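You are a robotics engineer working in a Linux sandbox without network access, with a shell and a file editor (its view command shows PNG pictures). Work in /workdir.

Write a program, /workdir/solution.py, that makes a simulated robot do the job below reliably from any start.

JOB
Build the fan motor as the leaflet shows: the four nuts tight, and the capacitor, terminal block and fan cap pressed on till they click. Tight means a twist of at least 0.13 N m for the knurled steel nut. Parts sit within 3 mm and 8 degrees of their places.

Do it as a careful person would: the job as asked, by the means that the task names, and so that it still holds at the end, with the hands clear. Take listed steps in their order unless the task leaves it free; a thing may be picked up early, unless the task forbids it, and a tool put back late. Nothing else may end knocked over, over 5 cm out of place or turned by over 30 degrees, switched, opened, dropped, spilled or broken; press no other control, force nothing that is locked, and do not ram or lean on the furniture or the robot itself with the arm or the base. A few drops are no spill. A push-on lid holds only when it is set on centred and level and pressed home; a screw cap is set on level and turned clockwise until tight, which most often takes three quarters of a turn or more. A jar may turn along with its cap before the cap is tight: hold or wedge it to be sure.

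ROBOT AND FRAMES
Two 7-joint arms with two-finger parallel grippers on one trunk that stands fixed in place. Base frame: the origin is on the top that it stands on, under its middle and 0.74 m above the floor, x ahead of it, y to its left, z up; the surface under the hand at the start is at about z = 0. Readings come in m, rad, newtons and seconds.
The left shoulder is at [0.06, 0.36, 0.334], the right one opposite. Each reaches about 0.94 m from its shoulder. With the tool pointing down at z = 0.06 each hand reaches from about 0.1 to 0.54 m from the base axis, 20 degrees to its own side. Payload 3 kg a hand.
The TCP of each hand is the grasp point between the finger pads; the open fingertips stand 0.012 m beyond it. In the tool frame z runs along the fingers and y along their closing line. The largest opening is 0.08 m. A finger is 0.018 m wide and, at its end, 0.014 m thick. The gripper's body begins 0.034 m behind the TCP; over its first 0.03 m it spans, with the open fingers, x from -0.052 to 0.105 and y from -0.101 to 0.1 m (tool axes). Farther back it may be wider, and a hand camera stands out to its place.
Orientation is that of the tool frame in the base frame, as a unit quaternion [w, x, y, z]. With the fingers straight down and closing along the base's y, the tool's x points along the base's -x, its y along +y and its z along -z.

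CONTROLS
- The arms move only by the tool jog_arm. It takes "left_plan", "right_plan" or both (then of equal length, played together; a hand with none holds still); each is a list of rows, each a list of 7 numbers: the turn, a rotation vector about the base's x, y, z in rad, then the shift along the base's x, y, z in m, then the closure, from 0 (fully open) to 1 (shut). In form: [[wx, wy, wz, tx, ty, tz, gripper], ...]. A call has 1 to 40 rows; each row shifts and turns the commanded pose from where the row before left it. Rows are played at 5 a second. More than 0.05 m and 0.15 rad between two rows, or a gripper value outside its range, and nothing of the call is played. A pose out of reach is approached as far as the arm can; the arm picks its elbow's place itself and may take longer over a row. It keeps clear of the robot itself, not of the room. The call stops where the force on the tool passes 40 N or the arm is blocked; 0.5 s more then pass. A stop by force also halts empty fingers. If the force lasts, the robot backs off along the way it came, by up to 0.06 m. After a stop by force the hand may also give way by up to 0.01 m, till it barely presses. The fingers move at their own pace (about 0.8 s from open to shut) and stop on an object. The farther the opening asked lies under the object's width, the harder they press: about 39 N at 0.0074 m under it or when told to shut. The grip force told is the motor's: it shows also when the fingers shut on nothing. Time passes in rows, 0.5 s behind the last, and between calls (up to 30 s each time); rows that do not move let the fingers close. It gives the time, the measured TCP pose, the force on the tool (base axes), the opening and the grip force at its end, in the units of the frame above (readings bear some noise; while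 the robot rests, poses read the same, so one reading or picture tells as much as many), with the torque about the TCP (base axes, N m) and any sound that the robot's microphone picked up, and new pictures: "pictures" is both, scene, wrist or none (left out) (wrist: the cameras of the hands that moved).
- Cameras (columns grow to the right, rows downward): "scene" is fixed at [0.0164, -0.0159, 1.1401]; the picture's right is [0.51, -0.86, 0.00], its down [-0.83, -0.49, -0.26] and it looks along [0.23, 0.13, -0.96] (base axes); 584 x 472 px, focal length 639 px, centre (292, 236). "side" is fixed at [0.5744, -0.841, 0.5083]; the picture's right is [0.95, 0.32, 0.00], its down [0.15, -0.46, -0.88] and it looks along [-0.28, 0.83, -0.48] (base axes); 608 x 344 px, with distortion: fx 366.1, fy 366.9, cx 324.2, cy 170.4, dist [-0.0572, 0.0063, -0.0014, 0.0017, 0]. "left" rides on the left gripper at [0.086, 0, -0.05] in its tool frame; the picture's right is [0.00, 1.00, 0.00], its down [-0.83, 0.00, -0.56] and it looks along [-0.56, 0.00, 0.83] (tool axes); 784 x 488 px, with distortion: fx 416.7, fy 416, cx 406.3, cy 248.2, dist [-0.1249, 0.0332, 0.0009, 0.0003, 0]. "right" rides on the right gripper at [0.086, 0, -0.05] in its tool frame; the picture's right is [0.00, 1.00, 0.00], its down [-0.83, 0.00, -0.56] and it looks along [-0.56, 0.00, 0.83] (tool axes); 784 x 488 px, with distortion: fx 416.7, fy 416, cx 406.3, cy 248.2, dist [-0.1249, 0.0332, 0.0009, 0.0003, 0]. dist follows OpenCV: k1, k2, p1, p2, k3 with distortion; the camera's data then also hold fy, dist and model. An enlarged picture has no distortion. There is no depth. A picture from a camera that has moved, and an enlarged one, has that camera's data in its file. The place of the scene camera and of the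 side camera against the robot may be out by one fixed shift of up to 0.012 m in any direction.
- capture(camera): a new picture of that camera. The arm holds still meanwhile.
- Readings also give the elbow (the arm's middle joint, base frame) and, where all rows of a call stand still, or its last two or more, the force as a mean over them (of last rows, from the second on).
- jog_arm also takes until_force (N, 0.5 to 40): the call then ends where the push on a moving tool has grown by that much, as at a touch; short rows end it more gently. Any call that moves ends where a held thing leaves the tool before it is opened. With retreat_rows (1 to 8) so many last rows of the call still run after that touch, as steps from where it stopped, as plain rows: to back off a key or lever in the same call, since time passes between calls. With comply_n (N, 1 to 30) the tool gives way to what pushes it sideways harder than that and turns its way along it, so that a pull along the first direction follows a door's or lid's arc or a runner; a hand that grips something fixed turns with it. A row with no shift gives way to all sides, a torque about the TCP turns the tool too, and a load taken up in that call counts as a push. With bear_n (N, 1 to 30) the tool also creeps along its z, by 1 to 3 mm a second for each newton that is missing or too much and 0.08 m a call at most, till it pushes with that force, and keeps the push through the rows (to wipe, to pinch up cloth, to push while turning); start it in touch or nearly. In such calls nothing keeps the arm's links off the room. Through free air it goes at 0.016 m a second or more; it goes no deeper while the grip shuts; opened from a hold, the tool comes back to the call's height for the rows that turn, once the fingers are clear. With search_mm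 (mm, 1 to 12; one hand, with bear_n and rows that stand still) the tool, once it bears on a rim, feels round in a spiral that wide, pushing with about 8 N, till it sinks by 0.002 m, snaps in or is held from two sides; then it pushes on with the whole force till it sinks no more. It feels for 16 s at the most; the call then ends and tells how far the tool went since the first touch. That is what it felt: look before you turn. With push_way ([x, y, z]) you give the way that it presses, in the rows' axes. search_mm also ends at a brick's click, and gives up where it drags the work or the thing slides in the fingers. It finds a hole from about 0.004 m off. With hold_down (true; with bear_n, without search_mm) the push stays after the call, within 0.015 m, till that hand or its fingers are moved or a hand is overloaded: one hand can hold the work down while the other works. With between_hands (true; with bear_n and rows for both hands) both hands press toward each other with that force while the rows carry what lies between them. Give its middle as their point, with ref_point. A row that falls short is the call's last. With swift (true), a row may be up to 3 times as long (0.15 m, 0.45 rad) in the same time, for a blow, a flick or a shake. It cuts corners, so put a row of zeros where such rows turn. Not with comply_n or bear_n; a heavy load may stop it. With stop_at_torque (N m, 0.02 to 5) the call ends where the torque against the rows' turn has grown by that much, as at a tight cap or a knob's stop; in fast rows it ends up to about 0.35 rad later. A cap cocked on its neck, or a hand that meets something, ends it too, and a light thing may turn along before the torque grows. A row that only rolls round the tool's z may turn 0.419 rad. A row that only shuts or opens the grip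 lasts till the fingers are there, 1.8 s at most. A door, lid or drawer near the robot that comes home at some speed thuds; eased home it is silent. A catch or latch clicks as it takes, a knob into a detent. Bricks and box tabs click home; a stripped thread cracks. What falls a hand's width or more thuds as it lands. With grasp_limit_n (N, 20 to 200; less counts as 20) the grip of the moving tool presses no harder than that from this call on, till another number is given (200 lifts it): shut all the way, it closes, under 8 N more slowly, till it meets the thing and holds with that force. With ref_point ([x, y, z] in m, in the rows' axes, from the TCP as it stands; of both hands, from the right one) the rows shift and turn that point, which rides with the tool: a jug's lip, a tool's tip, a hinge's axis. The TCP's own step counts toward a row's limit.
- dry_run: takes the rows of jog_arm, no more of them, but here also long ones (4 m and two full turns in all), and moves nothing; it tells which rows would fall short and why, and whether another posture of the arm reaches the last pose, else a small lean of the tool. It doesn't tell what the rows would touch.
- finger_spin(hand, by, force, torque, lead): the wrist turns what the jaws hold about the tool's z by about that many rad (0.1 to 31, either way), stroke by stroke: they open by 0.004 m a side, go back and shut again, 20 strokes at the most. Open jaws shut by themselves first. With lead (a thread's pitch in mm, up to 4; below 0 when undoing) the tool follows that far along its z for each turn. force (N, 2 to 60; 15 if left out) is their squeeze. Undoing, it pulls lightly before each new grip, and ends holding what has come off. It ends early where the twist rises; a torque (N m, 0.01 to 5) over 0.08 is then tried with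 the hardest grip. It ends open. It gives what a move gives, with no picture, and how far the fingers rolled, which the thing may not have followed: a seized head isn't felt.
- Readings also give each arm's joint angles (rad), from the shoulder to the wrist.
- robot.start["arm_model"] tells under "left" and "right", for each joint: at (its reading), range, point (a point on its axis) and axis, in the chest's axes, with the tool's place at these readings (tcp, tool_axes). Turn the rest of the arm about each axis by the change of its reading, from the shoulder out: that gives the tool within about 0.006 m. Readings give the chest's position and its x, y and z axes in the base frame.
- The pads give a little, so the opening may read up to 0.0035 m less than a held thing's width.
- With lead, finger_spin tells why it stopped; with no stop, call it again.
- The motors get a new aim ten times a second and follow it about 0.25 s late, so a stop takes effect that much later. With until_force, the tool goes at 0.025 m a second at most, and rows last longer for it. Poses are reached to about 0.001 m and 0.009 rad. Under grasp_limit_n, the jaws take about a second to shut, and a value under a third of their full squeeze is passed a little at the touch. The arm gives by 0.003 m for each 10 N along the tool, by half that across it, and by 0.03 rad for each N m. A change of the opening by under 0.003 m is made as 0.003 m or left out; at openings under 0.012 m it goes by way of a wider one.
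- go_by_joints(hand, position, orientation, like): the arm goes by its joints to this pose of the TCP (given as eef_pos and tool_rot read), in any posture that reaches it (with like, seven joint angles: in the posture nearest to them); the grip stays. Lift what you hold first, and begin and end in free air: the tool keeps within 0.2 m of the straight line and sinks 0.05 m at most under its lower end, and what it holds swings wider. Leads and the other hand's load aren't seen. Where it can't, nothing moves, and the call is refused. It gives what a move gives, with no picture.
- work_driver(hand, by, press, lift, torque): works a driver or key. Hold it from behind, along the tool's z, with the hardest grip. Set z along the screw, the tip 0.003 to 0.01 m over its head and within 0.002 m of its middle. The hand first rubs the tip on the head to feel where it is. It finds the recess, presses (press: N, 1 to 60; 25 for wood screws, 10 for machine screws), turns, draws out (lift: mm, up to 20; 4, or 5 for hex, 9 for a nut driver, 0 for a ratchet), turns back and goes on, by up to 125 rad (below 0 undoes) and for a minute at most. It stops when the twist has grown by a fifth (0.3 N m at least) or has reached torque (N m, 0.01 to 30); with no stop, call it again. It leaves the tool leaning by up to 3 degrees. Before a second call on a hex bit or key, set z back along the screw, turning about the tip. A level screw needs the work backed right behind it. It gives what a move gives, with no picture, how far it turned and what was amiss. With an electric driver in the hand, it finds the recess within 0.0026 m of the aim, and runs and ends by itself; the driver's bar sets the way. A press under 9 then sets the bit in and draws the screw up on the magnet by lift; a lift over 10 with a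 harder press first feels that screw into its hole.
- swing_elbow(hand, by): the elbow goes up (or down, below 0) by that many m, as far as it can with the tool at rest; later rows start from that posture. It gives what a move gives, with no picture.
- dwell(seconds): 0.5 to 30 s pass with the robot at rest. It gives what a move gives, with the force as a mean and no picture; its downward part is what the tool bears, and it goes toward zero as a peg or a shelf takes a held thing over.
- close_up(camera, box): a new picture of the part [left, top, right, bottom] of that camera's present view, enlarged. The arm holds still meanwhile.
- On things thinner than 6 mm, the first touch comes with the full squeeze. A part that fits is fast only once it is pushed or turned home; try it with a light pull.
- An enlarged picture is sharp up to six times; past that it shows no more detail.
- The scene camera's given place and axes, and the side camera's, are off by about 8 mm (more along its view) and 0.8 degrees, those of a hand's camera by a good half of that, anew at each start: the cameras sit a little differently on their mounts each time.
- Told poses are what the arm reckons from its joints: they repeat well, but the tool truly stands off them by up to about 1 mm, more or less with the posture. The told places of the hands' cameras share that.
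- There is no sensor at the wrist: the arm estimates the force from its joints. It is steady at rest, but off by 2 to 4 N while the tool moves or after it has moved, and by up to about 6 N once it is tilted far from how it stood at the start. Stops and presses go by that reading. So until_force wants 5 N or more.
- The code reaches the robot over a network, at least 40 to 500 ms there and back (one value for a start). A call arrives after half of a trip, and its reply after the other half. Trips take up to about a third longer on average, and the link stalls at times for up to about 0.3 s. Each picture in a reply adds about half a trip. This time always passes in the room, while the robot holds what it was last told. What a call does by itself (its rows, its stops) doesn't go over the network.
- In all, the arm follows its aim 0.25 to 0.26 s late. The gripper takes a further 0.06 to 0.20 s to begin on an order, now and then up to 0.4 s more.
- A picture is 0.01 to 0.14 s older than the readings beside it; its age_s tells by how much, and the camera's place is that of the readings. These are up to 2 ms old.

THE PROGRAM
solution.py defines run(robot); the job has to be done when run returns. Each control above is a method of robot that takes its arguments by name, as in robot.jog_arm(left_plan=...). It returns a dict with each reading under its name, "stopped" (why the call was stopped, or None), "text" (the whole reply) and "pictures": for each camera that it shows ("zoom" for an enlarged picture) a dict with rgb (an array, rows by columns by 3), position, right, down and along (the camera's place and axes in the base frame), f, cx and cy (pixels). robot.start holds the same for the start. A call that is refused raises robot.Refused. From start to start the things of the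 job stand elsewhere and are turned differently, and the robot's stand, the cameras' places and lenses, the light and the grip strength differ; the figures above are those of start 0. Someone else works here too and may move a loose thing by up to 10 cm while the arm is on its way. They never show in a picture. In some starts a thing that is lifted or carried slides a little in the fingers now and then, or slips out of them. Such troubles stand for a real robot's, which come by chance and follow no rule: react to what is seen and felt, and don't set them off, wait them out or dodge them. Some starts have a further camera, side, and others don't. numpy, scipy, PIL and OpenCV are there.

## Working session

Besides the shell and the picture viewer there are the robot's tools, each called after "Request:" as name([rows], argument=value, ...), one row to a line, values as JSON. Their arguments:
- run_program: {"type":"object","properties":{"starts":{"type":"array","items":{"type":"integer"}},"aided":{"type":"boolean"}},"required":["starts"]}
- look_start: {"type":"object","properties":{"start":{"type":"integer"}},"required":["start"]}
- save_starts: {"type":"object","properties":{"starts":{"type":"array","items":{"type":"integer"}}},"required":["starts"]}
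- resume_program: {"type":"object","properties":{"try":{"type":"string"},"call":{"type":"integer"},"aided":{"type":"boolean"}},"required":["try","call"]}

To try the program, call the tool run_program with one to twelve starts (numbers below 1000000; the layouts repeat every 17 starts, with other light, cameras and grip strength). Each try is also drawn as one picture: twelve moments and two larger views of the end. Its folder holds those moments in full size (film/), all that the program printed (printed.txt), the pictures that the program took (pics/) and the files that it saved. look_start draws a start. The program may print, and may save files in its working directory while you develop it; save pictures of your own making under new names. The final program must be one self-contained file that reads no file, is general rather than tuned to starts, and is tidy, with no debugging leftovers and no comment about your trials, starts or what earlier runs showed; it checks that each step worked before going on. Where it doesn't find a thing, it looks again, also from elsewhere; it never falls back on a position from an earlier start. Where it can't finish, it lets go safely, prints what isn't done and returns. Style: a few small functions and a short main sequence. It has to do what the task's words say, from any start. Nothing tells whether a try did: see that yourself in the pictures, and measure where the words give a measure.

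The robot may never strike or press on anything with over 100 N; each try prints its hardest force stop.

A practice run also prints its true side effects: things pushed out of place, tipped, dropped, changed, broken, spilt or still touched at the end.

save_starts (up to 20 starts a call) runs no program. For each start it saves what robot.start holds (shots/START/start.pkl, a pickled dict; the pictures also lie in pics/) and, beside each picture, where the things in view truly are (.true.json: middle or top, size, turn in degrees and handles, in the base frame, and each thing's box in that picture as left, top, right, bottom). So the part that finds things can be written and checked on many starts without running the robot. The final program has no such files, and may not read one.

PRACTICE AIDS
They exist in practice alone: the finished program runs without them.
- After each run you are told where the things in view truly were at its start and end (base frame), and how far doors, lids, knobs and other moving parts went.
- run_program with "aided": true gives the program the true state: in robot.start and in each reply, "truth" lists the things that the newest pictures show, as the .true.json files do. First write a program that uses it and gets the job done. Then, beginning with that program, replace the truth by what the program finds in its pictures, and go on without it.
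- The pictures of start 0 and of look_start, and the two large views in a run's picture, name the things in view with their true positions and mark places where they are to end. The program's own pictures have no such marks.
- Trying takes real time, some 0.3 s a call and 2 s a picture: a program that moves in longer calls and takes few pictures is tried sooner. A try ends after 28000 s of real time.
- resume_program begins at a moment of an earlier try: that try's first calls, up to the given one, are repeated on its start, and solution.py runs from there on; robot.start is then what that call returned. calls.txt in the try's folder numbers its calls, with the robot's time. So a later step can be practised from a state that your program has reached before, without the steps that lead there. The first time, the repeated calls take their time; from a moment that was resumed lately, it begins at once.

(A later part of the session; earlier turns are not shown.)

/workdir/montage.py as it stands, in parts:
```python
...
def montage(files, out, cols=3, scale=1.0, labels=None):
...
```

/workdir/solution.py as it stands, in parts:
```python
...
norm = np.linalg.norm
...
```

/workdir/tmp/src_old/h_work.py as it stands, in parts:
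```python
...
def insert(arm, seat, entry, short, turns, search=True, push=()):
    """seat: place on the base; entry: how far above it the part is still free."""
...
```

Request:
run_program(starts=[112,113,114,115,116,119,120,123,126,128,134,135])

```text
start 112: the program ran to its end; ended at 1678 s after 648 calls; force stops 0; side effects: none; picture: runs/039_start112/film.png
truly, at the start (base frame, m): motor base middle [0.352, 0.042, 0.041], turned -89.0 degrees; ball bearing middle [0.35, 0.335, 0.017], turned -90.0 degrees; ball bearing middle [0.35, 0.255, 0.017], turned -90.0 degrees; small wound stator middle [0.218, 0.399, 0.027], turned -93.0 degrees; rotor middle [0.151, 0.234, 0.052], turned -128.0 degrees; distance sleeve middle [0.27, 0.385, 0.034], turned -90.0 degrees; distance sleeve middle [0.27, 0.325, 0.034], turned -90.0 degrees; distance sleeve middle [0.27, 0.265, 0.034], turned -90.0 degrees; distance sleeve middle [0.27, 0.205, 0.034], turned -90.0 degrees; end shield middle [0.418, -0.17, 0.015], turned 84.0 degrees; white fan middle [0.37, -0.41, 0.008], turned -166.0 degrees; knurled steel nut middle [0.136, 0.009, 0.007], turned 135.0 degrees; knurled steel nut middle [0.254, 0.08, 0.007], turned -70.0 degrees; knurled steel nut middle [0.262, -0.204, 0.013], turned 142.0 degrees; knurled steel nut middle [0.267, -0.308, 0.013], turned -87.0 degrees; capacitor middle [0.144, -0.229, 0.013], turned -156.0 degrees
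truly, at the end (base frame, m): motor base middle [0.351, 0.042, 0.041], turned -89.0 degrees; ball bearing middle [0.351, 0.078, 0.021], turned -32.0 degrees; ball bearing middle [0.351, 0.078, 0.082], turned -172.0 degrees; small wound stator middle [0.351, 0.077, 0.041], turned -111.0 degrees; rotor middle [0.351, 0.078, 0.067], turned -2.0 degrees; distance sleeve middle [0.385, 0.044, 0.04], turned 92.0 degrees; distance sleeve middle [0.317, 0.043, 0.04], turned -48.0 degrees; distance sleeve middle [0.385, 0.112, 0.04], turned -134.0 degrees; distance sleeve middle [0.316, 0.111, 0.04], turned -176.0 degrees; end shield middle [0.351, 0.078, 0.076], turned 91.0 degrees; white fan middle [0.35, 0.077, 0.102], turned -111.0 degrees; knurled steel nut middle [0.317, 0.043, 0.079], turned 103.0 degrees; knurled steel nut middle [0.316, 0.111, 0.079], turned -104.0 degrees; knurled steel nut middle [0.385, 0.044, 0.079], turned 150.0 degrees; knurled steel nut middle [0.384, 0.112, 0.079], turned -8.0 degrees; capacitor middle [0.376, -0.019, 0.037], turned -83.0 degrees
Setback with the bearing: a part slipped out of the fingers.
Setback with the bearing: the bearing is not where it was.
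Setback with the bearing: the bearing is gone from its place.
The fan motor is built.

start 113: the program ran to its end; ended at 1857 s after 662 calls; force stops 1, the hardest at 40 N; side effects: none; picture: runs/039_start113/film.png
truly, at the start (base frame, m): motor base middle [0.287, 0.11, 0.041], turned -92.0 degrees; ball bearing middle [0.291, 0.388, 0.017], turned -90.0 degrees; ball bearing middle [0.291, 0.308, 0.017], turned -90.0 degrees; small wound stator middle [0.422, 0.475, 0.028], turned -167.0 degrees; rotor middle [0.398, 0.028, 0.052], turned 129.0 degrees; distance sleeve middle [0.211, 0.438, 0.034], turned -90.0 degrees; distance sleeve middle [0.211, 0.378, 0.034], turned -90.0 degrees; distance sleeve middle [0.211, 0.318, 0.034], turned -90.0 degrees; distance sleeve middle [0.211, 0.258, 0.034], turned -90.0 degrees; end shield middle [0.375, -0.065, 0.015], turned 162.0 degrees; white fan middle [0.329, -0.354, 0.008], turned -52.0 degrees; knurled steel nut middle [0.131, 0.135, 0.007], turned 1.0 degrees; knurled steel nut middle [0.157, 0.086, 0.007], turned -179.0 degrees; knurled steel nut middle [0.179, 0.024, 0.007], turned 134.0 degrees; knurled steel nut middle [0.215, -0.26, 0.013], turned -90.0 degrees; capacitor middle [0.132, -0.186, 0.013], turned -36.0 degrees
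truly, at the end (base frame, m): motor base middle [0.287, 0.11, 0.041], turned -92.0 degrees; ball bearing middle [0.288, 0.145, 0.021], turned -18.0 degrees; ball bearing middle [0.289, 0.145, 0.082], turned -102.0 degrees; small wound stator middle [0.288, 0.145, 0.041], turned 144.0 degrees; rotor middle [0.289, 0.145, 0.067], turned 157.0 degrees; distance sleeve middle [0.253, 0.112, 0.04], turned 154.0 degrees; distance sleeve middle [0.323, 0.178, 0.04], turned -44.0 degrees; distance sleeve middle [0.321, 0.11, 0.04], turned -80.0 degrees; distance sleeve middle [0.255, 0.181, 0.04], turned -126.0 degrees; end shield middle [0.288, 0.146, 0.076], turned 178.0 degrees; white fan middle [0.289, 0.147, 0.102], turned 76.0 degrees; knurled steel nut middle [0.323, 0.178, 0.079], turned -64.0 degrees; knurled steel nut middle [0.321, 0.11, 0.079], turned 140.0 degrees; knurled steel nut middle [0.255, 0.18, 0.079], turned 93.0 degrees; knurled steel nut middle [0.253, 0.112, 0.079], turned -114.0 degrees; capacitor middle [0.309, 0.047, 0.037], turned -111.0 degrees
Setback with the stator: the stator does not go in.
Setback with the stator: the stator does not go in.
Setback with the sleeve: a part slipped out of the fingers.
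Setback with the fan: the fan is not where it was.
Setback with the fan: the fan is gone from its place.
The fan motor is built.

start 114: the program ran to its end; ended at 1946 s after 679 calls; force stops 0; side effects: none; picture: runs/039_start114/film.png
truly, at the start (base frame, m): motor base middle [0.344, 0.086, 0.041], turned -90.0 degrees; ball bearing middle [0.35, 0.385, 0.017], turned -90.0 degrees; ball bearing middle [0.35, 0.305, 0.017], turned -90.0 degrees; small wound stator middle [0.54, 0.415, 0.023], turned -161.0 degrees; rotor middle [0.081, 0.224, 0.052], turned 99.0 degrees; distance sleeve middle [0.27, 0.435, 0.034], turned -90.0 degrees; distance sleeve middle [0.27, 0.375, 0.034], turned -90.0 degrees; distance sleeve middle [0.27, 0.315, 0.034], turned -90.0 degrees; distance sleeve middle [0.27, 0.255, 0.034], turned -90.0 degrees; end shield middle [0.461, -0.021, 0.013], turned 1.0 degrees; white fan middle [0.366, -0.329, 0.01], turned -141.0 degrees; knurled steel nut middle [0.309, -0.169, 0.013], turned 174.0 degrees; knurled steel nut middle [0.283, -0.041, 0.013], turned 127.0 degrees; knurled steel nut middle [0.255, 0.014, 0.007], turned -169.0 degrees; knurled steel nut middle [0.265, -0.26, 0.013], turned -90.0 degrees; capacitor middle [0.231, 0.135, 0.013], turned -92.0 degrees
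truly, at the end (base frame, m): motor base middle [0.343, 0.086, 0.041], turned -90.0 degrees; ball bearing middle [0.343, 0.121, 0.021], turned 161.0 degrees; ball bearing middle [0.343, 0.12, 0.082], turned -97.0 degrees; small wound stator middle [0.343, 0.121, 0.041], turned 78.0 degrees; rotor middle [0.343, 0.12, 0.067], turned -164.0 degrees; distance sleeve middle [0.377, 0.155, 0.04], turned 159.0 degrees; distance sleeve middle [0.309, 0.087, 0.04], turned -47.0 degrees; distance sleeve middle [0.377, 0.087, 0.04], turned 116.0 degrees; distance sleeve middle [0.309, 0.155, 0.04], turned -90.0 degrees; end shield middle [0.343, 0.12, 0.076], turned 0.0 degrees; white fan middle [0.344, 0.119, 0.102], turned -54.0 degrees; knurled steel nut middle [0.377, 0.155, 0.079], turned -132.0 degrees; knurled steel nut middle [0.309, 0.155, 0.079], turned 146.0 degrees; knurled steel nut middle [0.377, 0.087, 0.079], turned 129.0 degrees; knurled steel nut middle [0.309, 0.087, 0.079], turned -120.0 degrees; capacitor middle [0.367, 0.023, 0.037], turned -69.0 degrees
Setback with the stator: the stator is not where it was.
Setback with the stator: the stator is gone from its place.
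The fan motor is built.

start 115: the program ran to its end; ended at 2031 s after 680 calls; force stops 0; side effects: none; picture: runs/039_start115/film.png
truly, at the start (base frame, m): motor base middle [0.364, 0.005, 0.041], turned -82.0 degrees; ball bearing middle [0.33, 0.315, 0.017], turned -96.0 degrees; ball bearing middle [0.322, 0.235, 0.017], turned -96.0 degrees; small wound stator middle [0.432, 0.366, 0.029], turned 98.0 degrees; rotor middle [0.164, 0.107, 0.052], turned -175.0 degrees; distance sleeve middle [0.255, 0.372, 0.034], turned -96.0 degrees; distance sleeve middle [0.249, 0.312, 0.034], turned -96.0 degrees; distance sleeve middle [0.243, 0.253, 0.034], turned -96.0 degrees; distance sleeve middle [0.238, 0.193, 0.034], turned -96.0 degrees; end shield middle [0.45, -0.184, 0.015], turned -22.0 degrees; white fan middle [0.298, -0.473, 0.008], turned 108.0 degrees; knurled steel nut middle [0.293, -0.227, 0.013], turned -47.0 degrees; knurled steel nut middle [0.294, -0.284, 0.013], turned 167.0 degrees; knurled steel nut middle [0.247, -0.07, 0.007], turned 157.0 degrees; knurled steel nut middle [0.265, -0.36, 0.013], turned -90.0 degrees; capacitor middle [0.316, -0.337, 0.019], turned 98.0 degrees
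truly, at the end (base frame, m): motor base middle [0.363, 0.006, 0.041], turned -82.0 degrees; ball bearing middle [0.358, 0.04, 0.082], turned -162.0 degrees; ball bearing middle [0.358, 0.04, 0.021], turned -143.0 degrees; small wound stator middle [0.358, 0.04, 0.041], turned 7.0 degrees; rotor middle [0.358, 0.04, 0.067], turned 148.0 degrees; distance sleeve middle [0.329, 0.002, 0.04], turned -62.0 degrees; distance sleeve middle [0.387, 0.079, 0.04], turned -147.0 degrees; distance sleeve middle [0.397, 0.011, 0.04], turned 152.0 degrees; distance sleeve middle [0.32, 0.069, 0.04], turned -57.0 degrees; end shield middle [0.358, 0.04, 0.076], turned 8.0 degrees; white fan middle [0.357, 0.039, 0.102], turned -130.0 degrees; knurled steel nut middle [0.397, 0.012, 0.079], turned -27.0 degrees; knurled steel nut middle [0.387, 0.079, 0.079], turned -154.0 degrees; knurled steel nut middle [0.319, 0.069, 0.079], turned 107.0 degrees; knurled steel nut middle [0.329, 0.002, 0.079], turned 135.0 degrees; capacitor middle [0.396, -0.052, 0.037], turned -142.0 degrees
Setback with the sleeve: a part slipped out of the fingers.
Setback with the nut: the nut is not where it was.
Setback with the nut: the nut is gone from its place.
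The fan motor is built.

start 116: the program ran to its end; ended at 1720 s after 573 calls; force stops 0; side effects: none; picture: runs/039_start116/film.png
truly, at the start (base frame, m): motor base middle [0.346, 0.08, 0.041], turned -95.0 degrees; ball bearing middle [0.346, 0.388, 0.017], turned -91.0 degrees; ball bearing middle [0.345, 0.308, 0.017], turned -91.0 degrees; small wound stator middle [0.435, 0.453, 0.029], turned 164.0 degrees; rotor middle [0.365, 0.21, 0.052], turned -105.0 degrees; distance sleeve middle [0.267, 0.439, 0.034], turned -91.0 degrees; distance sleeve middle [0.266, 0.379, 0.034], turned -91.0 degrees; distance sleeve middle [0.265, 0.319, 0.034], turned -91.0 degrees; distance sleeve middle [0.265, 0.259, 0.034], turned -91.0 degrees; end shield middle [0.417, -0.09, 0.015], turned 149.0 degrees; white fan middle [0.433, -0.24, 0.014], turned -90.0 degrees; knurled steel nut middle [0.196, 0.024, 0.007], turned -162.0 degrees; knurled steel nut middle [0.336, -0.273, 0.013], turned 160.0 degrees; knurled steel nut middle [0.177, 0.132, 0.007], turned 54.0 degrees; knurled steel nut middle [0.265, -0.26, 0.013], turned -90.0 degrees; capacitor middle [0.298, -0.14, 0.019], turned -3.0 degrees
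truly, at the end (base frame, m): motor base middle [0.346, 0.08, 0.041], turned -95.0 degrees; ball bearing middle [0.349, 0.115, 0.021], turned -5.0 degrees; ball bearing middle [0.349, 0.115, 0.082], turned -101.0 degrees; small wound stator middle [0.349, 0.115, 0.041], turned 67.0 degrees; rotor middle [0.349, 0.115, 0.067], turned -107.0 degrees; distance sleeve middle [0.386, 0.146, 0.04], turned -159.0 degrees; distance sleeve middle [0.312, 0.084, 0.04], turned 150.0 degrees; distance sleeve middle [0.38, 0.079, 0.04], turned 103.0 degrees; distance sleeve middle [0.318, 0.152, 0.04], turned -96.0 degrees; end shield middle [0.349, 0.115, 0.076], turned 175.0 degrees; white fan middle [0.351, 0.114, 0.102], turned -29.0 degrees; knurled steel nut middle [0.386, 0.146, 0.079], turned 156.0 degrees; knurled steel nut middle [0.38, 0.078, 0.079], turned 159.0 degrees; knurled steel nut middle [0.318, 0.152, 0.079], turned 33.0 degrees; knurled steel nut middle [0.312, 0.084, 0.079], turned -34.0 degrees; capacitor middle [0.365, 0.016, 0.037], turned -67.0 degrees
Setback with the nut: the nut is not where it was.
Setback with the nut: the nut is gone from its place.
The fan motor is built.

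start 119: the program ran to its end; ended at 1796 s after 715 calls; force stops 1, the hardest at 40 N; side effects: none; picture: runs/039_start119/film.png
truly, at the start (base frame, m): motor base middle [0.358, 0.075, 0.041], turned -84.0 degrees; ball bearing middle [0.334, 0.37, 0.017], turned -88.0 degrees; ball bearing middle [0.337, 0.29, 0.017], turned -88.0 degrees; small wound stator middle [0.492, 0.456, 0.027], turned -51.0 degrees; rotor middle [0.266, 0.526, 0.052], turned 149.0 degrees; distance sleeve middle [0.255, 0.357, 0.034], turned -88.0 degrees; distance sleeve middle [0.257, 0.297, 0.034], turned -88.0 degrees; distance sleeve middle [0.259, 0.237, 0.034], turned -88.0 degrees; end shield middle [0.435, -0.121, 0.015], turned -90.0 degrees; white fan middle [0.337, -0.405, 0.008], turned 139.0 degrees; knurled steel nut middle [0.327, -0.27, 0.013], turned 160.0 degrees; knurled steel nut middle [0.254, -0.024, 0.007], turned 136.0 degrees; knurled steel nut middle [0.213, 0.055, 0.007], turned 13.0 degrees; knurled steel nut middle [0.265, -0.278, 0.013], turned -90.0 degrees; capacitor middle [0.095, -0.129, 0.013], turned -46.0 degrees; green terminal block middle [0.194, -0.119, 0.007], turned 21.0 degrees
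truly, at the end (base frame, m): motor base middle [0.358, 0.075, 0.041], turned -84.0 degrees; ball bearing middle [0.354, 0.11, 0.082], turned 149.0 degrees; ball bearing middle [0.354, 0.11, 0.021], turned -104.0 degrees; small wound stator middle [0.354, 0.11, 0.041], turned -101.0 degrees; rotor middle [0.354, 0.11, 0.067], turned 92.0 degrees; distance sleeve middle [0.324, 0.072, 0.04], turned 168.0 degrees; distance sleeve middle [0.384, 0.148, 0.04], turned -15.0 degrees; distance sleeve middle [0.392, 0.08, 0.04], turned 43.0 degrees; distance sleeve middle [0.316, 0.14, 0.04], turned -82.0 degrees; end shield middle [0.354, 0.11, 0.076], turned -84.0 degrees; white fan middle [0.353, 0.109, 0.102], turned -117.0 degrees; knurled steel nut middle [0.384, 0.148, 0.079], turned 172.0 degrees; knurled steel nut middle [0.391, 0.08, 0.079], turned 107.0 degrees; knurled steel nut middle [0.316, 0.14, 0.079], turned -61.0 degrees; knurled steel nut middle [0.324, 0.072, 0.079], turned -92.0 degrees; capacitor middle [0.388, 0.016, 0.037], turned -103.0 degrees
Setback with the rotor: the rotor stands proud.
Setback with the nut: the nut is not where it was.
Setback with the nut: the nut is gone from its place.
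Setback with the block: the fingers met something on the way to the block.
Setback with the block: the block needs another approach.
Setback with the block: the block is not where it was.
The fan motor is built.

start 120: the program ran to its end; ended at 1973 s after 676 calls; force stops 0; side effects: none; picture: runs/039_start120/film.png
truly, at the start (base frame, m): motor base middle [0.29, 0.049, 0.041], turned -82.0 degrees; ball bearing middle [0.286, 0.335, 0.017], turned -94.0 degrees; ball bearing middle [0.28, 0.256, 0.017], turned -94.0 degrees; small wound stator middle [0.429, 0.372, 0.029], turned -103.0 degrees; rotor middle [0.41, -0.022, 0.052], turned -126.0 degrees; distance sleeve middle [0.209, 0.391, 0.034], turned -94.0 degrees; distance sleeve middle [0.205, 0.331, 0.034], turned -94.0 degrees; distance sleeve middle [0.201, 0.271, 0.034], turned -94.0 degrees; distance sleeve middle [0.197, 0.211, 0.034], turned -94.0 degrees; end shield middle [0.383, -0.152, 0.015], turned -90.0 degrees; white fan middle [0.333, -0.41, 0.008], turned 110.0 degrees; knurled steel nut middle [0.178, -0.27, 0.007], turned -18.0 degrees; knurled steel nut middle [0.308, -0.115, 0.013], turned 128.0 degrees; knurled steel nut middle [0.058, -0.212, 0.007], turned -13.0 degrees; knurled steel nut middle [0.215, -0.31, 0.013], turned -90.0 degrees; capacitor middle [0.129, 0.003, 0.013], turned -141.0 degrees
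truly, at the end (base frame, m): motor base middle [0.289, 0.049, 0.041], turned -82.0 degrees; ball bearing middle [0.284, 0.084, 0.082], turned -148.0 degrees; ball bearing middle [0.284, 0.084, 0.021], turned -147.0 degrees; small wound stator middle [0.284, 0.084, 0.041], turned -180.0 degrees; rotor middle [0.284, 0.084, 0.067], turned -152.0 degrees; distance sleeve middle [0.255, 0.046, 0.04], turned -150.0 degrees; distance sleeve middle [0.313, 0.123, 0.04], turned -22.0 degrees; distance sleeve middle [0.322, 0.055, 0.04], turned -74.0 degrees; distance sleeve middle [0.246, 0.113, 0.04], turned -83.0 degrees; end shield middle [0.284, 0.084, 0.076], turned -82.0 degrees; white fan middle [0.283, 0.083, 0.102], turned -115.0 degrees; knurled steel nut middle [0.313, 0.123, 0.079], turned -87.0 degrees; knurled steel nut middle [0.246, 0.113, 0.079], turned 75.0 degrees; knurled steel nut middle [0.255, 0.045, 0.079], turned -16.0 degrees; knurled steel nut middle [0.323, 0.055, 0.079], turned -41.0 degrees; capacitor middle [0.322, -0.009, 0.037], turned -89.0 degrees
Setback with the shield: a part slipped out of the fingers.
Setback with the block: a part slipped out of the fingers.
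Setback with the fan: a part slipped out of the fingers.
The fan motor is built.

start 123: the program ran to its end; ended at 1901 s after 639 calls; force stops 1, the hardest at 40 N; side effects: none; picture: runs/039_start123/film.png
truly, at the start (base frame, m): motor base middle [0.27, 0.09, 0.041], turned -95.0 degrees; ball bearing middle [0.286, 0.382, 0.017], turned -88.0 degrees; ball bearing middle [0.289, 0.302, 0.017], turned -88.0 degrees; small wound stator middle [0.391, 0.145, 0.023], turned 111.0 degrees; rotor middle [0.356, 0.238, 0.058], turned -54.0 degrees; distance sleeve middle [0.205, 0.43, 0.034], turned -88.0 degrees; distance sleeve middle [0.206, 0.37, 0.034], turned -88.0 degrees; distance sleeve middle [0.208, 0.31, 0.034], turned -88.0 degrees; distance sleeve middle [0.21, 0.25, 0.034], turned -88.0 degrees; end shield middle [0.385, -0.066, 0.015], turned 97.0 degrees; white fan middle [0.257, -0.379, 0.008], turned 159.0 degrees; knurled steel nut middle [0.166, 0.072, 0.007], turned 19.0 degrees; knurled steel nut middle [0.306, -0.099, 0.013], turned -102.0 degrees; knurled steel nut middle [0.177, -0.22, 0.007], turned 91.0 degrees; knurled steel nut middle [0.215, -0.26, 0.013], turned -90.0 degrees; capacitor middle [0.262, -0.135, 0.019], turned -76.0 degrees
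truly, at the end (base frame, m): motor base middle [0.269, 0.09, 0.041], turned -95.0 degrees; ball bearing middle [0.272, 0.125, 0.082], turned 52.0 degrees; ball bearing middle [0.272, 0.125, 0.021], turned -9.0 degrees; small wound stator middle [0.272, 0.125, 0.041], turned -145.0 degrees; rotor middle [0.272, 0.125, 0.067], turned -87.0 degrees; distance sleeve middle [0.235, 0.094, 0.04], turned 133.0 degrees; distance sleeve middle [0.309, 0.157, 0.04], turned -18.0 degrees; distance sleeve middle [0.303, 0.088, 0.04], turned -72.0 degrees; distance sleeve middle [0.241, 0.162, 0.04], turned -112.0 degrees; end shield middle [0.272, 0.125, 0.076], turned 85.0 degrees; white fan middle [0.271, 0.124, 0.102], turned -145.0 degrees; knurled steel nut middle [0.303, 0.088, 0.079], turned 7.0 degrees; knurled steel nut middle [0.241, 0.161, 0.079], turned -112.0 degrees; knurled steel nut middle [0.236, 0.094, 0.079], turned 158.0 degrees; knurled steel nut middle [0.309, 0.156, 0.079], turned -45.0 degrees; capacitor middle [0.288, 0.026, 0.037], turned 37.0 degrees
Setback with the sleeve: the sleeve stands proud.
Setback with the nut: the nut is not where it was.
Setback with the nut: the nut is gone from its place.
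The fan motor is built.

start 126: the program ran to its end; ended at 1672 s after 644 calls; force stops 0; side effects: none; picture: runs/039_start126/film.png
truly, at the start (base frame, m): motor base middle [0.366, -0.097, 0.041], turned -96.0 degrees; ball bearing middle [0.35, 0.185, 0.017], turned -90.0 degrees; ball bearing middle [0.35, 0.105, 0.017], turned -90.0 degrees; small wound stator middle [0.156, -0.002, 0.023], turned -155.0 degrees; rotor middle [0.135, 0.072, 0.052], turned -10.0 degrees; distance sleeve middle [0.27, 0.235, 0.034], turned -90.0 degrees; distance sleeve middle [0.27, 0.175, 0.034], turned -90.0 degrees; distance sleeve middle [0.27, 0.115, 0.034], turned -90.0 degrees; distance sleeve middle [0.27, 0.055, 0.034], turned -90.0 degrees; end shield middle [0.441, -0.473, 0.015], turned -3.0 degrees; white fan middle [0.232, -0.576, 0.008], turned -2.0 degrees; knurled steel nut middle [0.246, -0.13, 0.007], turned -18.0 degrees; knurled steel nut middle [0.275, -0.368, 0.013], turned -170.0 degrees; knurled steel nut middle [0.117, -0.226, 0.007], turned -75.0 degrees; knurled steel nut middle [0.271, -0.454, 0.013], turned -90.0 degrees; green terminal block middle [0.093, -0.151, 0.007], turned 46.0 degrees
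truly, at the end (base frame, m): motor base middle [0.366, -0.097, 0.041], turned -96.0 degrees; ball bearing middle [0.37, -0.062, 0.082], turned -126.0 degrees; ball bearing middle [0.37, -0.062, 0.021], turned -107.0 degrees; small wound stator middle [0.37, -0.062, 0.041], turned 139.0 degrees; rotor middle [0.37, -0.062, 0.067], turned -67.0 degrees; distance sleeve middle [0.332, -0.092, 0.04], turned -126.0 degrees; distance sleeve middle [0.407, -0.032, 0.04], turned -114.0 degrees; distance sleeve middle [0.4, -0.099, 0.04], turned 120.0 degrees; distance sleeve middle [0.34, -0.024, 0.04], turned -107.0 degrees; end shield middle [0.37, -0.062, 0.076], turned 84.0 degrees; white fan middle [0.369, -0.061, 0.102], turned 98.0 degrees; knurled steel nut middle [0.34, -0.024, 0.079], turned -22.0 degrees; knurled steel nut middle [0.407, -0.032, 0.079], turned 22.0 degrees; knurled steel nut middle [0.332, -0.092, 0.079], turned -32.0 degrees; knurled steel nut middle [0.4, -0.1, 0.079], turned 126.0 degrees; capacitor middle [0.383, -0.161, 0.037], turned -104.0 degrees
The fan motor is built.

start 128: the program ran to its end; ended at 1621 s after 600 calls; force stops 0; side effects: none; picture: runs/039_start128/film.png
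truly, at the start (base frame, m): motor base middle [0.277, 0.046, 0.041], turned -88.0 degrees; ball bearing middle [0.3, 0.335, 0.017], turned -90.0 degrees; ball bearing middle [0.3, 0.255, 0.017], turned -90.0 degrees; small wound stator middle [0.036, 0.178, 0.023], turned 111.0 degrees; rotor middle [0.374, 0.124, 0.052], turned 133.0 degrees; distance sleeve middle [0.22, 0.385, 0.034], turned -90.0 degrees; distance sleeve middle [0.22, 0.325, 0.034], turned -90.0 degrees; distance sleeve middle [0.22, 0.265, 0.034], turned -90.0 degrees; distance sleeve middle [0.22, 0.205, 0.034], turned -90.0 degrees; end shield middle [0.38, -0.147, 0.015], turned -88.0 degrees; white fan middle [0.368, -0.328, 0.014], turned 136.0 degrees; knurled steel nut middle [0.273, -0.098, 0.013], turned 141.0 degrees; knurled steel nut middle [0.201, -0.096, 0.013], turned 89.0 degrees; knurled steel nut middle [0.273, -0.326, 0.013], turned 133.0 degrees; knurled steel nut middle [0.218, -0.312, 0.013], turned -88.0 degrees; capacitor middle [0.073, -0.078, 0.013], turned 116.0 degrees
truly, at the end (base frame, m): motor base middle [0.277, 0.047, 0.041], turned -88.0 degrees; ball bearing middle [0.276, 0.082, 0.082], turned -131.0 degrees; ball bearing middle [0.276, 0.082, 0.021], turned -109.0 degrees; small wound stator middle [0.276, 0.082, 0.041], turned -119.0 degrees; rotor middle [0.276, 0.082, 0.067], turned 109.0 degrees; distance sleeve middle [0.243, 0.047, 0.04], turned -151.0 degrees; distance sleeve middle [0.308, 0.118, 0.04], turned -12.0 degrees; distance sleeve middle [0.311, 0.049, 0.04], turned 111.0 degrees; distance sleeve middle [0.241, 0.114, 0.04], turned -79.0 degrees; end shield middle [0.276, 0.082, 0.076], turned -88.0 degrees; white fan middle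 [0.274, 0.082, 0.102], turned 150.0 degrees; knurled steel nut middle [0.24, 0.114, 0.079], turned 133.0 degrees; knurled steel nut middle [0.311, 0.049, 0.079], turned 56.0 degrees; knurled steel nut middle [0.308, 0.117, 0.079], turned 179.0 degrees; knurled steel nut middle [0.243, 0.046, 0.079], turned -92.0 degrees; capacitor middle [0.304, -0.014, 0.037], turned 49.0 degrees
The fan motor is built.

start 134: the program ran to its end; ended at 2010 s after 826 calls; force stops 1, the hardest at 40 N; side effects: none; picture: runs/039_start134/film.png
truly, at the start (base frame, m): motor base middle [0.354, 0.09, 0.041], turned -91.0 degrees; ball bearing middle [0.337, 0.413, 0.017], turned -96.0 degrees; ball bearing middle [0.329, 0.334, 0.017], turned -96.0 degrees; small wound stator middle [0.382, 0.484, 0.029], turned -176.0 degrees; rotor middle [0.61, 0.359, 0.052], turned -141.0 degrees; distance sleeve middle [0.262, 0.471, 0.034], turned -96.0 degrees; distance sleeve middle [0.256, 0.411, 0.034], turned -96.0 degrees; distance sleeve middle [0.251, 0.351, 0.034], turned -96.0 degrees; distance sleeve middle [0.245, 0.292, 0.034], turned -96.0 degrees; end shield middle [0.376, -0.373, 0.009], turned 24.0 degrees; white fan middle [0.458, -0.099, 0.014], turned -1.0 degrees; knurled steel nut middle [0.187, 0.136, 0.007], turned -74.0 degrees; knurled steel nut middle [0.357, -0.207, 0.013], turned -75.0 degrees; knurled steel nut middle [0.221, -0.083, 0.009], turned -90.0 degrees; knurled steel nut middle [0.265, -0.26, 0.013], turned -90.0 degrees; capacitor middle [0.403, -0.24, 0.019], turned -10.0 degrees
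truly, at the end (base frame, m): motor base middle [0.353, 0.091, 0.041], turned -91.0 degrees; ball bearing middle [0.353, 0.126, 0.082], turned 126.0 degrees; ball bearing middle [0.353, 0.126, 0.021], turned -20.0 degrees; small wound stator middle [0.353, 0.125, 0.041], turned 156.0 degrees; rotor middle [0.353, 0.126, 0.067], turned 44.0 degrees; distance sleeve middle [0.386, 0.092, 0.04], turned 72.0 degrees; distance sleeve middle [0.388, 0.159, 0.04], turned -93.0 degrees; distance sleeve middle [0.319, 0.092, 0.04], turned 178.0 degrees; distance sleeve middle [0.32, 0.161, 0.04], turned -145.0 degrees; end shield middle [0.353, 0.126, 0.076], turned 89.0 degrees; white fan middle [0.355, 0.126, 0.102], turned 17.0 degrees; knurled steel nut middle [0.32, 0.16, 0.079], turned -123.0 degrees; knurled steel nut middle [0.387, 0.091, 0.079], turned -104.0 degrees; knurled steel nut middle [0.319, 0.092, 0.079], turned -65.0 degrees; knurled steel nut middle [0.388, 0.159, 0.079], turned -79.0 degrees; capacitor middle [0.375, 0.028, 0.037], turned 21.0 degrees
Setback with the nut: the nut is gone from its place.
Setback with the nut: a part slipped out of the fingers.
Setback with the nut: the fingers missed the nut.
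Setback with the nut: the nut is gone from its place.
Setback with the nut: the fingers missed the nut.
Setback with the block: a part slipped out of the fingers.
The fan motor is built.

start 135: the program ran to its end; ended at 1552 s after 615 calls; force stops 0; side effects: none; picture: runs/039_start135/film.png
truly, at the start (base frame, m): motor base middle [0.344, -0.014, 0.041], turned -89.0 degrees; ball bearing middle [0.327, 0.273, 0.017], turned -93.0 degrees; ball bearing middle [0.322, 0.194, 0.017], turned -93.0 degrees; small wound stator middle [0.196, 0.421, 0.023], turned -126.0 degrees; rotor middle [0.452, 0.037, 0.052], turned -148.0 degrees; distance sleeve middle [0.25, 0.328, 0.034], turned -93.0 degrees; distance sleeve middle [0.246, 0.268, 0.034], turned -93.0 degrees; distance sleeve middle [0.243, 0.208, 0.034], turned -93.0 degrees; distance sleeve middle [0.239, 0.148, 0.034], turned -93.0 degrees; end shield middle [0.438, -0.223, 0.015], turned -91.0 degrees; white fan middle [0.419, -0.407, 0.014], turned -24.0 degrees; knurled steel nut middle [0.337, -0.182, 0.013], turned -171.0 degrees; knurled steel nut middle [0.086, -0.19, 0.007], turned -29.0 degrees; knurled steel nut middle [0.3, -0.27, 0.013], turned 5.0 degrees; knurled steel nut middle [0.267, -0.378, 0.013], turned -91.0 degrees; capacitor middle [0.239, 0.001, 0.013], turned 8.0 degrees
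truly, at the end (base frame, m): motor base middle [0.342, -0.013, 0.041], turned -89.0 degrees; ball bearing middle [0.341, 0.022, 0.082], turned -142.0 degrees; ball bearing middle [0.341, 0.022, 0.021], turned -95.0 degrees; small wound stator middle [0.341, 0.022, 0.041], turned 162.0 degrees; rotor middle [0.341, 0.022, 0.067], turned -156.0 degrees; distance sleeve middle [0.308, -0.012, 0.04], turned -78.0 degrees; distance sleeve middle [0.375, 0.056, 0.04], turned -149.0 degrees; distance sleeve middle [0.376, -0.011, 0.04], turned 124.0 degrees; distance sleeve middle [0.307, 0.055, 0.04], turned -44.0 degrees; end shield middle [0.341, 0.022, 0.076], turned -89.0 degrees; white fan middle [0.343, 0.023, 0.102], turned 34.0 degrees; knurled steel nut middle [0.307, 0.055, 0.079], turned -174.0 degrees; knurled steel nut middle [0.375, 0.056, 0.079], turned -7.0 degrees; knurled steel nut middle [0.376, -0.012, 0.079], turned -1.0 degrees; knurled steel nut middle [0.308, -0.013, 0.079], turned -119.0 degrees; capacitor middle [0.366, -0.075, 0.037], turned 82.0 degrees
The fan motor is built.
```

```bash
cd /workdir; cat /tmp/bash_jobs.1000/861dbbd4e779/stdout | tail -40; cat /tmp/bash_jobs.1000/861dbbd4e779/stderr | tail; cat tmp/ends.py; cat src/*.py | diff - solution.py && echo same; ls
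```

```text
calls 548 cpu 561 | 
   hops 119 249s
6 The fan motor is built.
calls 568 cpu 783 | 
   hops 139 224s
8 The fan motor is built.
calls 538 cpu 999 | 
   hops 109 220s
10 The fan motor is built.
calls 551 cpu 1244 | 
   hops 123 252s
12 The fan motor is built.
calls 571 cpu 1470 | 
   hops 143 229s
done
1 The fan motor is built.
calls 569 cpu 291 | 
   hops 126 293s
3 The fan motor is built.
calls 529 cpu 487 | 
   hops 129 198s
5 The fan motor is built.
calls 538 cpu 653 | 
   hops 109 167s
7 The fan motor is built.
calls 589 cpu 943 | 
   hops 130 294s
9 The fan motor is built.
calls 570 cpu 1168 | 
   hops 142 228s
11 The fan motor is built.
calls 542 cpu 1427 | 
   hops 129 265s
13 The fan motor is built.
calls 565 cpu 1658 | 
   hops 122 231s
15 The fan motor is built.
calls 544 cpu 1900 | 
   hops 115 248s
/tmp/fake0/log.txt:0 /tmp/fake1/log.txt:0 /tmp/fake10/log.txt:1 /tmp/fake11/log.txt:1 /tmp/fake12/log.txt:1 /tmp/fake13/log.txt:3 /tmp/fake15/log.txt:0 /tmp/fake2/log.txt:1 /tmp/fake3/log.txt:1 /tmp/fake4/log.txt:3 /tmp/fake5/log.txt:1 /tmp/fake6/log.txt:0 /tmp/fake7/log.txt:6 /tmp/fake8/log.txt:0 /tmp/fake9/log.txt:2 import sys,glob,os,json,pickle,numpy as np,cv2
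sys.path.insert(0,'/workdir'); from montage import montage
BASE={0:(358,75),1:(290,49),2:(360,90),3:(340,90),4:(270,90),5:(290,-10),6:(290,90),7:(366,-97),8:(362,-13),9:(277,46),15:(354,90),16:(344,-14)}
BASE.update(eval(os.environ.get('BASE','{}')))
ims=[];labs=[]
for d in sorted(glob.glob(f'runs/{sys.argv[1]}_start*')):
    n=d.split('start')[1]
    if len(sys.argv)>2 and n not in sys.argv[2:]: continue
    im=cv2.imread(sorted(glob.glob(d+'/film/*.png'))[-1])[...,::-1]
    f=glob.glob(d+'/pics/*scene.json')[0]; j=json.load(open(f)); k=im.shape[1]/cv2.imread(f[:-4]+'png').shape[1]
    v=np.array([*BASE[int(n)%17],50])/1000-j['position']; z=v@j['along']
    x,y=int(k*(j['cx']+j['f']*(v@j['right'])/z)),int(k*(j['cy']+j['f']*(v@j['down'])/z)); h=int(k*j['f']*.13/z)
    c=np.pad(im,((h,h),(h,h),(0,0)))[y:y+2*h,x:x+2*h]
    ims+=[cv2.resize(c,(300,300),interpolation=cv2.INTER_CUBIC)]; labs+=[d[-8:]]
montage(ims,'tmp/m.png',min(len(ims),4),1,labs)
same
__pycache__
ba.py
ba2.py
ba3.py
cam.py
ef.py
kin.py
lib0.py
mk.sh
montage.py
pics
runs
shots
solution.py
src
start0
tmp
```

```bash
cd /workdir; BASE='{10:(352,42),11:(287,110),12:(344,86),13:(364,5),14:(346,80)}' python3 tmp/ends.py 039; ls runs | grep 039; ls runs/039_start112 runs/039_start112/film
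```

```text
039_start112
039_start113
039_start114
039_start115
039_start116
039_start119
039_start120
039_start123
039_start126
039_start128
039_start134
039_start135
runs/039_start112:
calls.txt
film
film.png
pics
printed.txt
solution.py

runs/039_start112/film:
00_0s.png
01_38s.png
02_94s.png
03_193s.png
04_270s.png
05_395s.png
06_548s.png
07_768s.png
08_1008s.png
09_1241s.png
10_1454s.png
11_1678s.png
```

View /workdir/tmp/m.png

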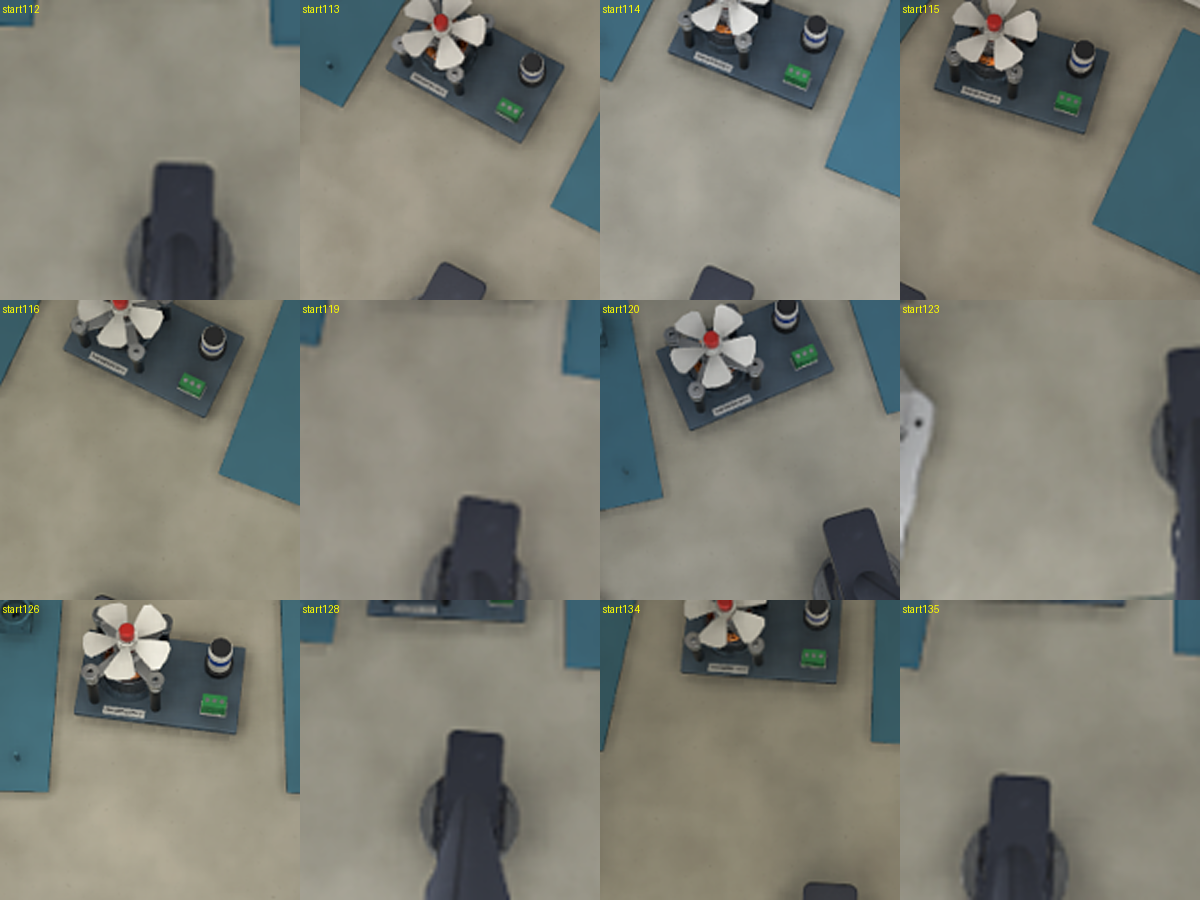

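```bash
cd /workdir; cat > tmp/ends2.py <<'EOF'
import sys,glob,numpy as np,cv2
sys.path.insert(0,'/workdir'); from montage import montage
ims=[];labs=[]
for d in sorted(glob.glob('runs/039_start*')):
    im=cv2.imread(sorted(glob.glob(d+'/film/*.png'))[-1])[...,::-1]
    hsv=cv2.cvtColor(np.ascontiguousarray(im),cv2.COLOR_RGB2HSV)
    g=((hsv[...,0]>50)&(hsv[...,0]<80)&(hsv[...,1]>110)&(hsv[...,2]>70)).astype(np.uint8)
    r=(((hsv[...,0]<6)|(hsv[...,0]>174))&(hsv[...,1]>150)&(hsv[...,2]>110)).astype(np.uint8)
    def blobs(m):
        n,l,s,c=cv2.connectedComponentsWithStats(m); return [(s[i,4],c[i]) for i in range(1,n) if s[i,4]>8]
    best=min(((np.linalg.norm(a[1]-b[1])/np.sqrt(a[0]),a[1],b[1]) for a in sorted(blobs(g),key=lambda t:-t[0])[:2] for b in blobs(r)),key=lambda t:t[0])
    x,y=((best[1]+best[2])/2).astype(int); h=int(np.linalg.norm(best[1]-best[2])*1.05)
    print(d,im.shape,x,y,h)
    c=np.pad(im,((h,h),(h,h),(0,0)))[y:y+2*h,x:x+2*h]
    ims+=[cv2.resize(c,(380,380),interpolation=cv2.INTER_CUBIC)]; labs+=[d[-8:]]
montage(ims,'tmp/m2.png',4,1,labs)
EOF
python3 tmp/ends2.py; for d in runs/039_start*; do echo "== $d $(cmp $d/solution.py solution.py && echo same)"; cat $d/printed.txt | cut -c1-200; done
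```

```text
runs/039_start112 (400, 640, 3) 311 103 209
runs/039_start113 (400, 640, 3) 293 191 58
runs/039_start114 (400, 640, 3) 328 221 60
runs/039_start115 (400, 640, 3) 342 154 62
runs/039_start116 (400, 640, 3) 301 207 64
runs/039_start119 (400, 640, 3) 325 101 198
runs/039_start120 (400, 640, 3) 311 167 52
runs/039_start123 (400, 640, 3) 293 226 29
runs/039_start126 (400, 640, 3) 327 186 67
runs/039_start128 (400, 640, 3) 316 177 34
runs/039_start134 (400, 640, 3) 305 207 52
runs/039_start135 (400, 640, 3) 335 182 31
== runs/039_start112 same
Setback with the bearing: a part slipped out of the fingers.
Setback with the bearing: the bearing is not where it was.
Setback with the bearing: the bearing is gone from its place.
The fan motor is built.
== runs/039_start113 same
Setback with the stator: the stator does not go in.
Setback with the stator: the stator does not go in.
Setback with the sleeve: a part slipped out of the fingers.
Setback with the fan: the fan is not where it was.
Setback with the fan: the fan is gone from its place.
The fan motor is built.
== runs/039_start114 same
Setback with the stator: the stator is not where it was.
Setback with the stator: the stator is gone from its place.
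The fan motor is built.
== runs/039_start115 same
Setback with the sleeve: a part slipped out of the fingers.
Setback with the nut: the nut is not where it was.
Setback with the nut: the nut is gone from its place.
The fan motor is built.
== runs/039_start116 same
Setback with the nut: the nut is not where it was.
Setback with the nut: the nut is gone from its place.
The fan motor is built.
== runs/039_start119 same
Setback with the rotor: the rotor stands proud.
Setback with the nut: the nut is not where it was.
Setback with the nut: the nut is gone from its place.
Setback with the block: the fingers met something on the way to the block.
Setback with the block: the block needs another approach.
Setback with the block: the block is not where it was.
The fan motor is built.
== runs/039_start120 same
Setback with the shield: a part slipped out of the fingers.
Setback with the block: a part slipped out of the fingers.
Setback with the fan: a part slipped out of the fingers.
The fan motor is built.
== runs/039_start123 same
Setback with the sleeve: the sleeve stands proud.
Setback with the nut: the nut is not where it was.
Setback with the nut: the nut is gone from its place.
The fan motor is built.
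== runs/039_start126 same
The fan motor is built.
== runs/039_start128 same
The fan motor is built.
== runs/039_start134 same
Setback with the nut: the nut is gone from its place.
Setback with the nut: a part slipped out of the fingers.
Setback with the nut: the fingers missed the nut.
Setback with the nut: the nut is gone from its place.
Setback with the nut: the fingers missed the nut.
Setback with the block: a part slipped out of the fingers.
The fan motor is built.
== runs/039_start135 same
The fan motor is built.
```

View /workdir/tmp/m2.png

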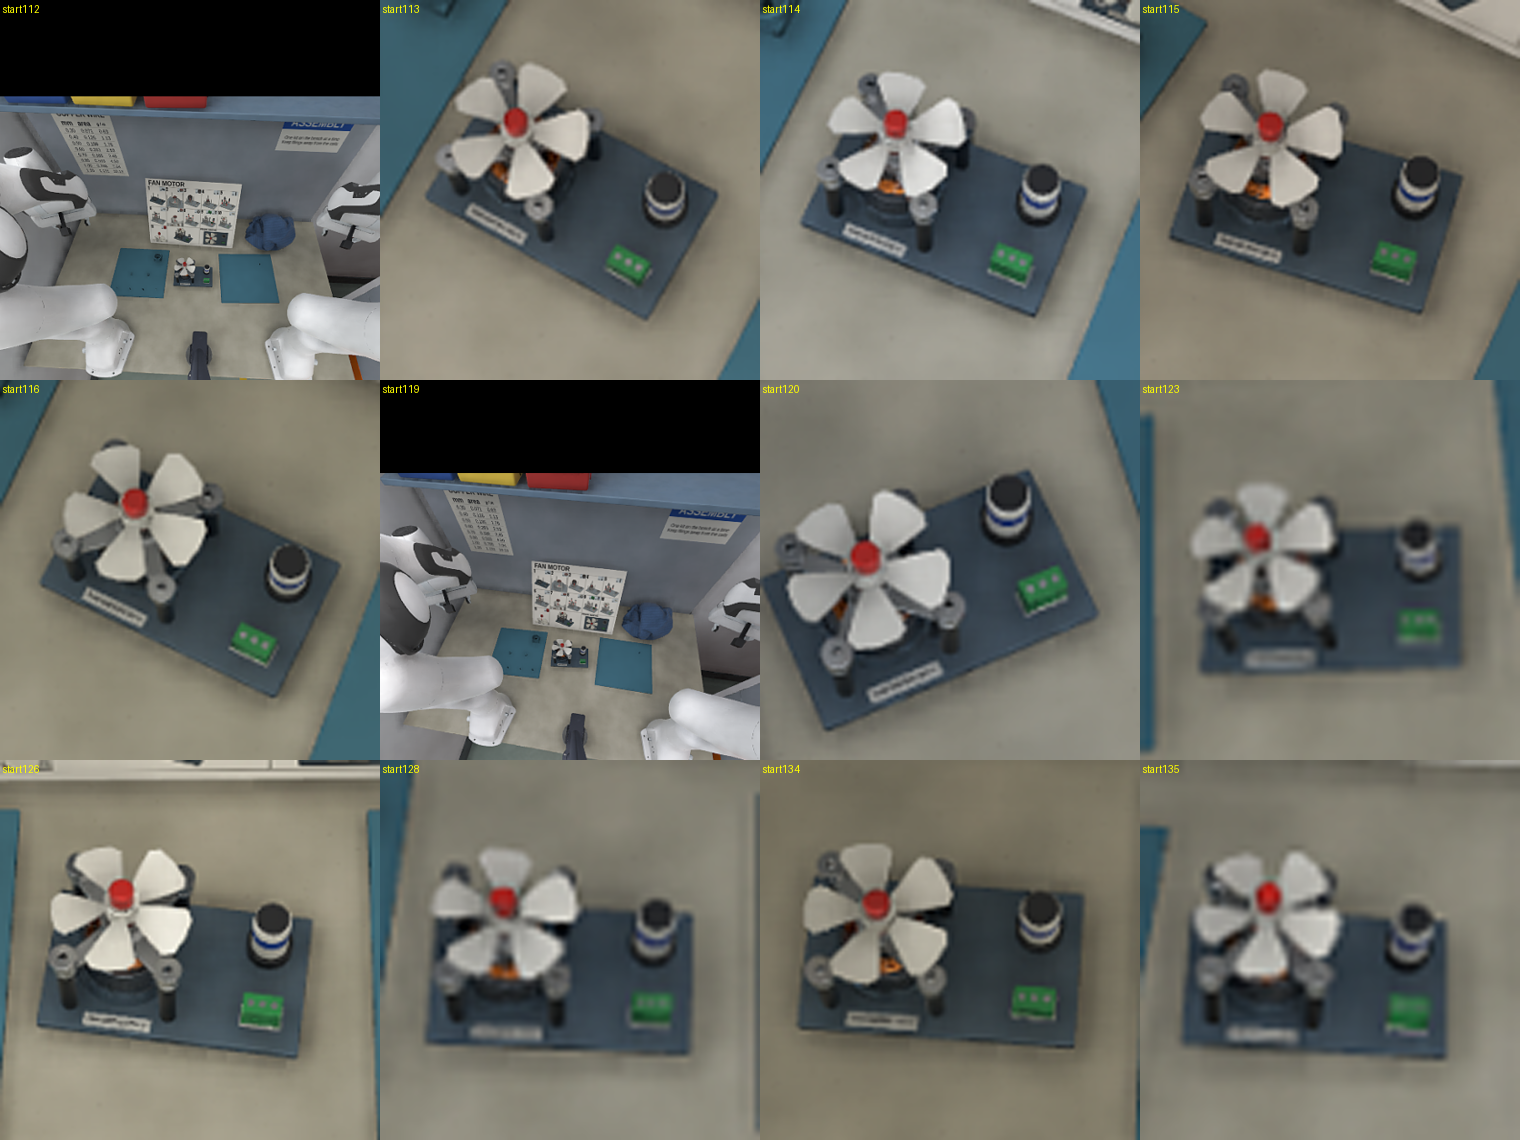

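```bash
cd /workdir; cat > tmp/ends3.py <<'EOF'
import sys,glob,numpy as np,cv2
sys.path.insert(0,'/workdir'); from montage import montage
ims=[];labs=[]
for n,(x,y) in {112:(314,193),119:(325,187)}.items():
    im=cv2.imread(sorted(glob.glob(f'runs/039_start{n}/film/*.png'))[-1])[...,::-1]; h=34
    ims+=[cv2.resize(im[y-h:y+h,x-h:x+h],(480,480),interpolation=cv2.INTER_CUBIC)]; labs+=[str(n)]
montage(ims,'tmp/m3.png',2,1,labs)
EOF
python3 tmp/ends3.py; head -3 runs/039_start113/calls.txt | cut -c1-250; for n in 113 119 123 134; do echo == $n; grep -n -i -E "40 N|passed|blocked|force on the tool" runs/039_start$n/calls.txt | cut -c1-260 | head; done
```

```text
1 4.2 s jog_arm
2 6.5 s go_by_joints
3 8.3 s go_by_joints
== 113
== 119
== 123
== 134
```

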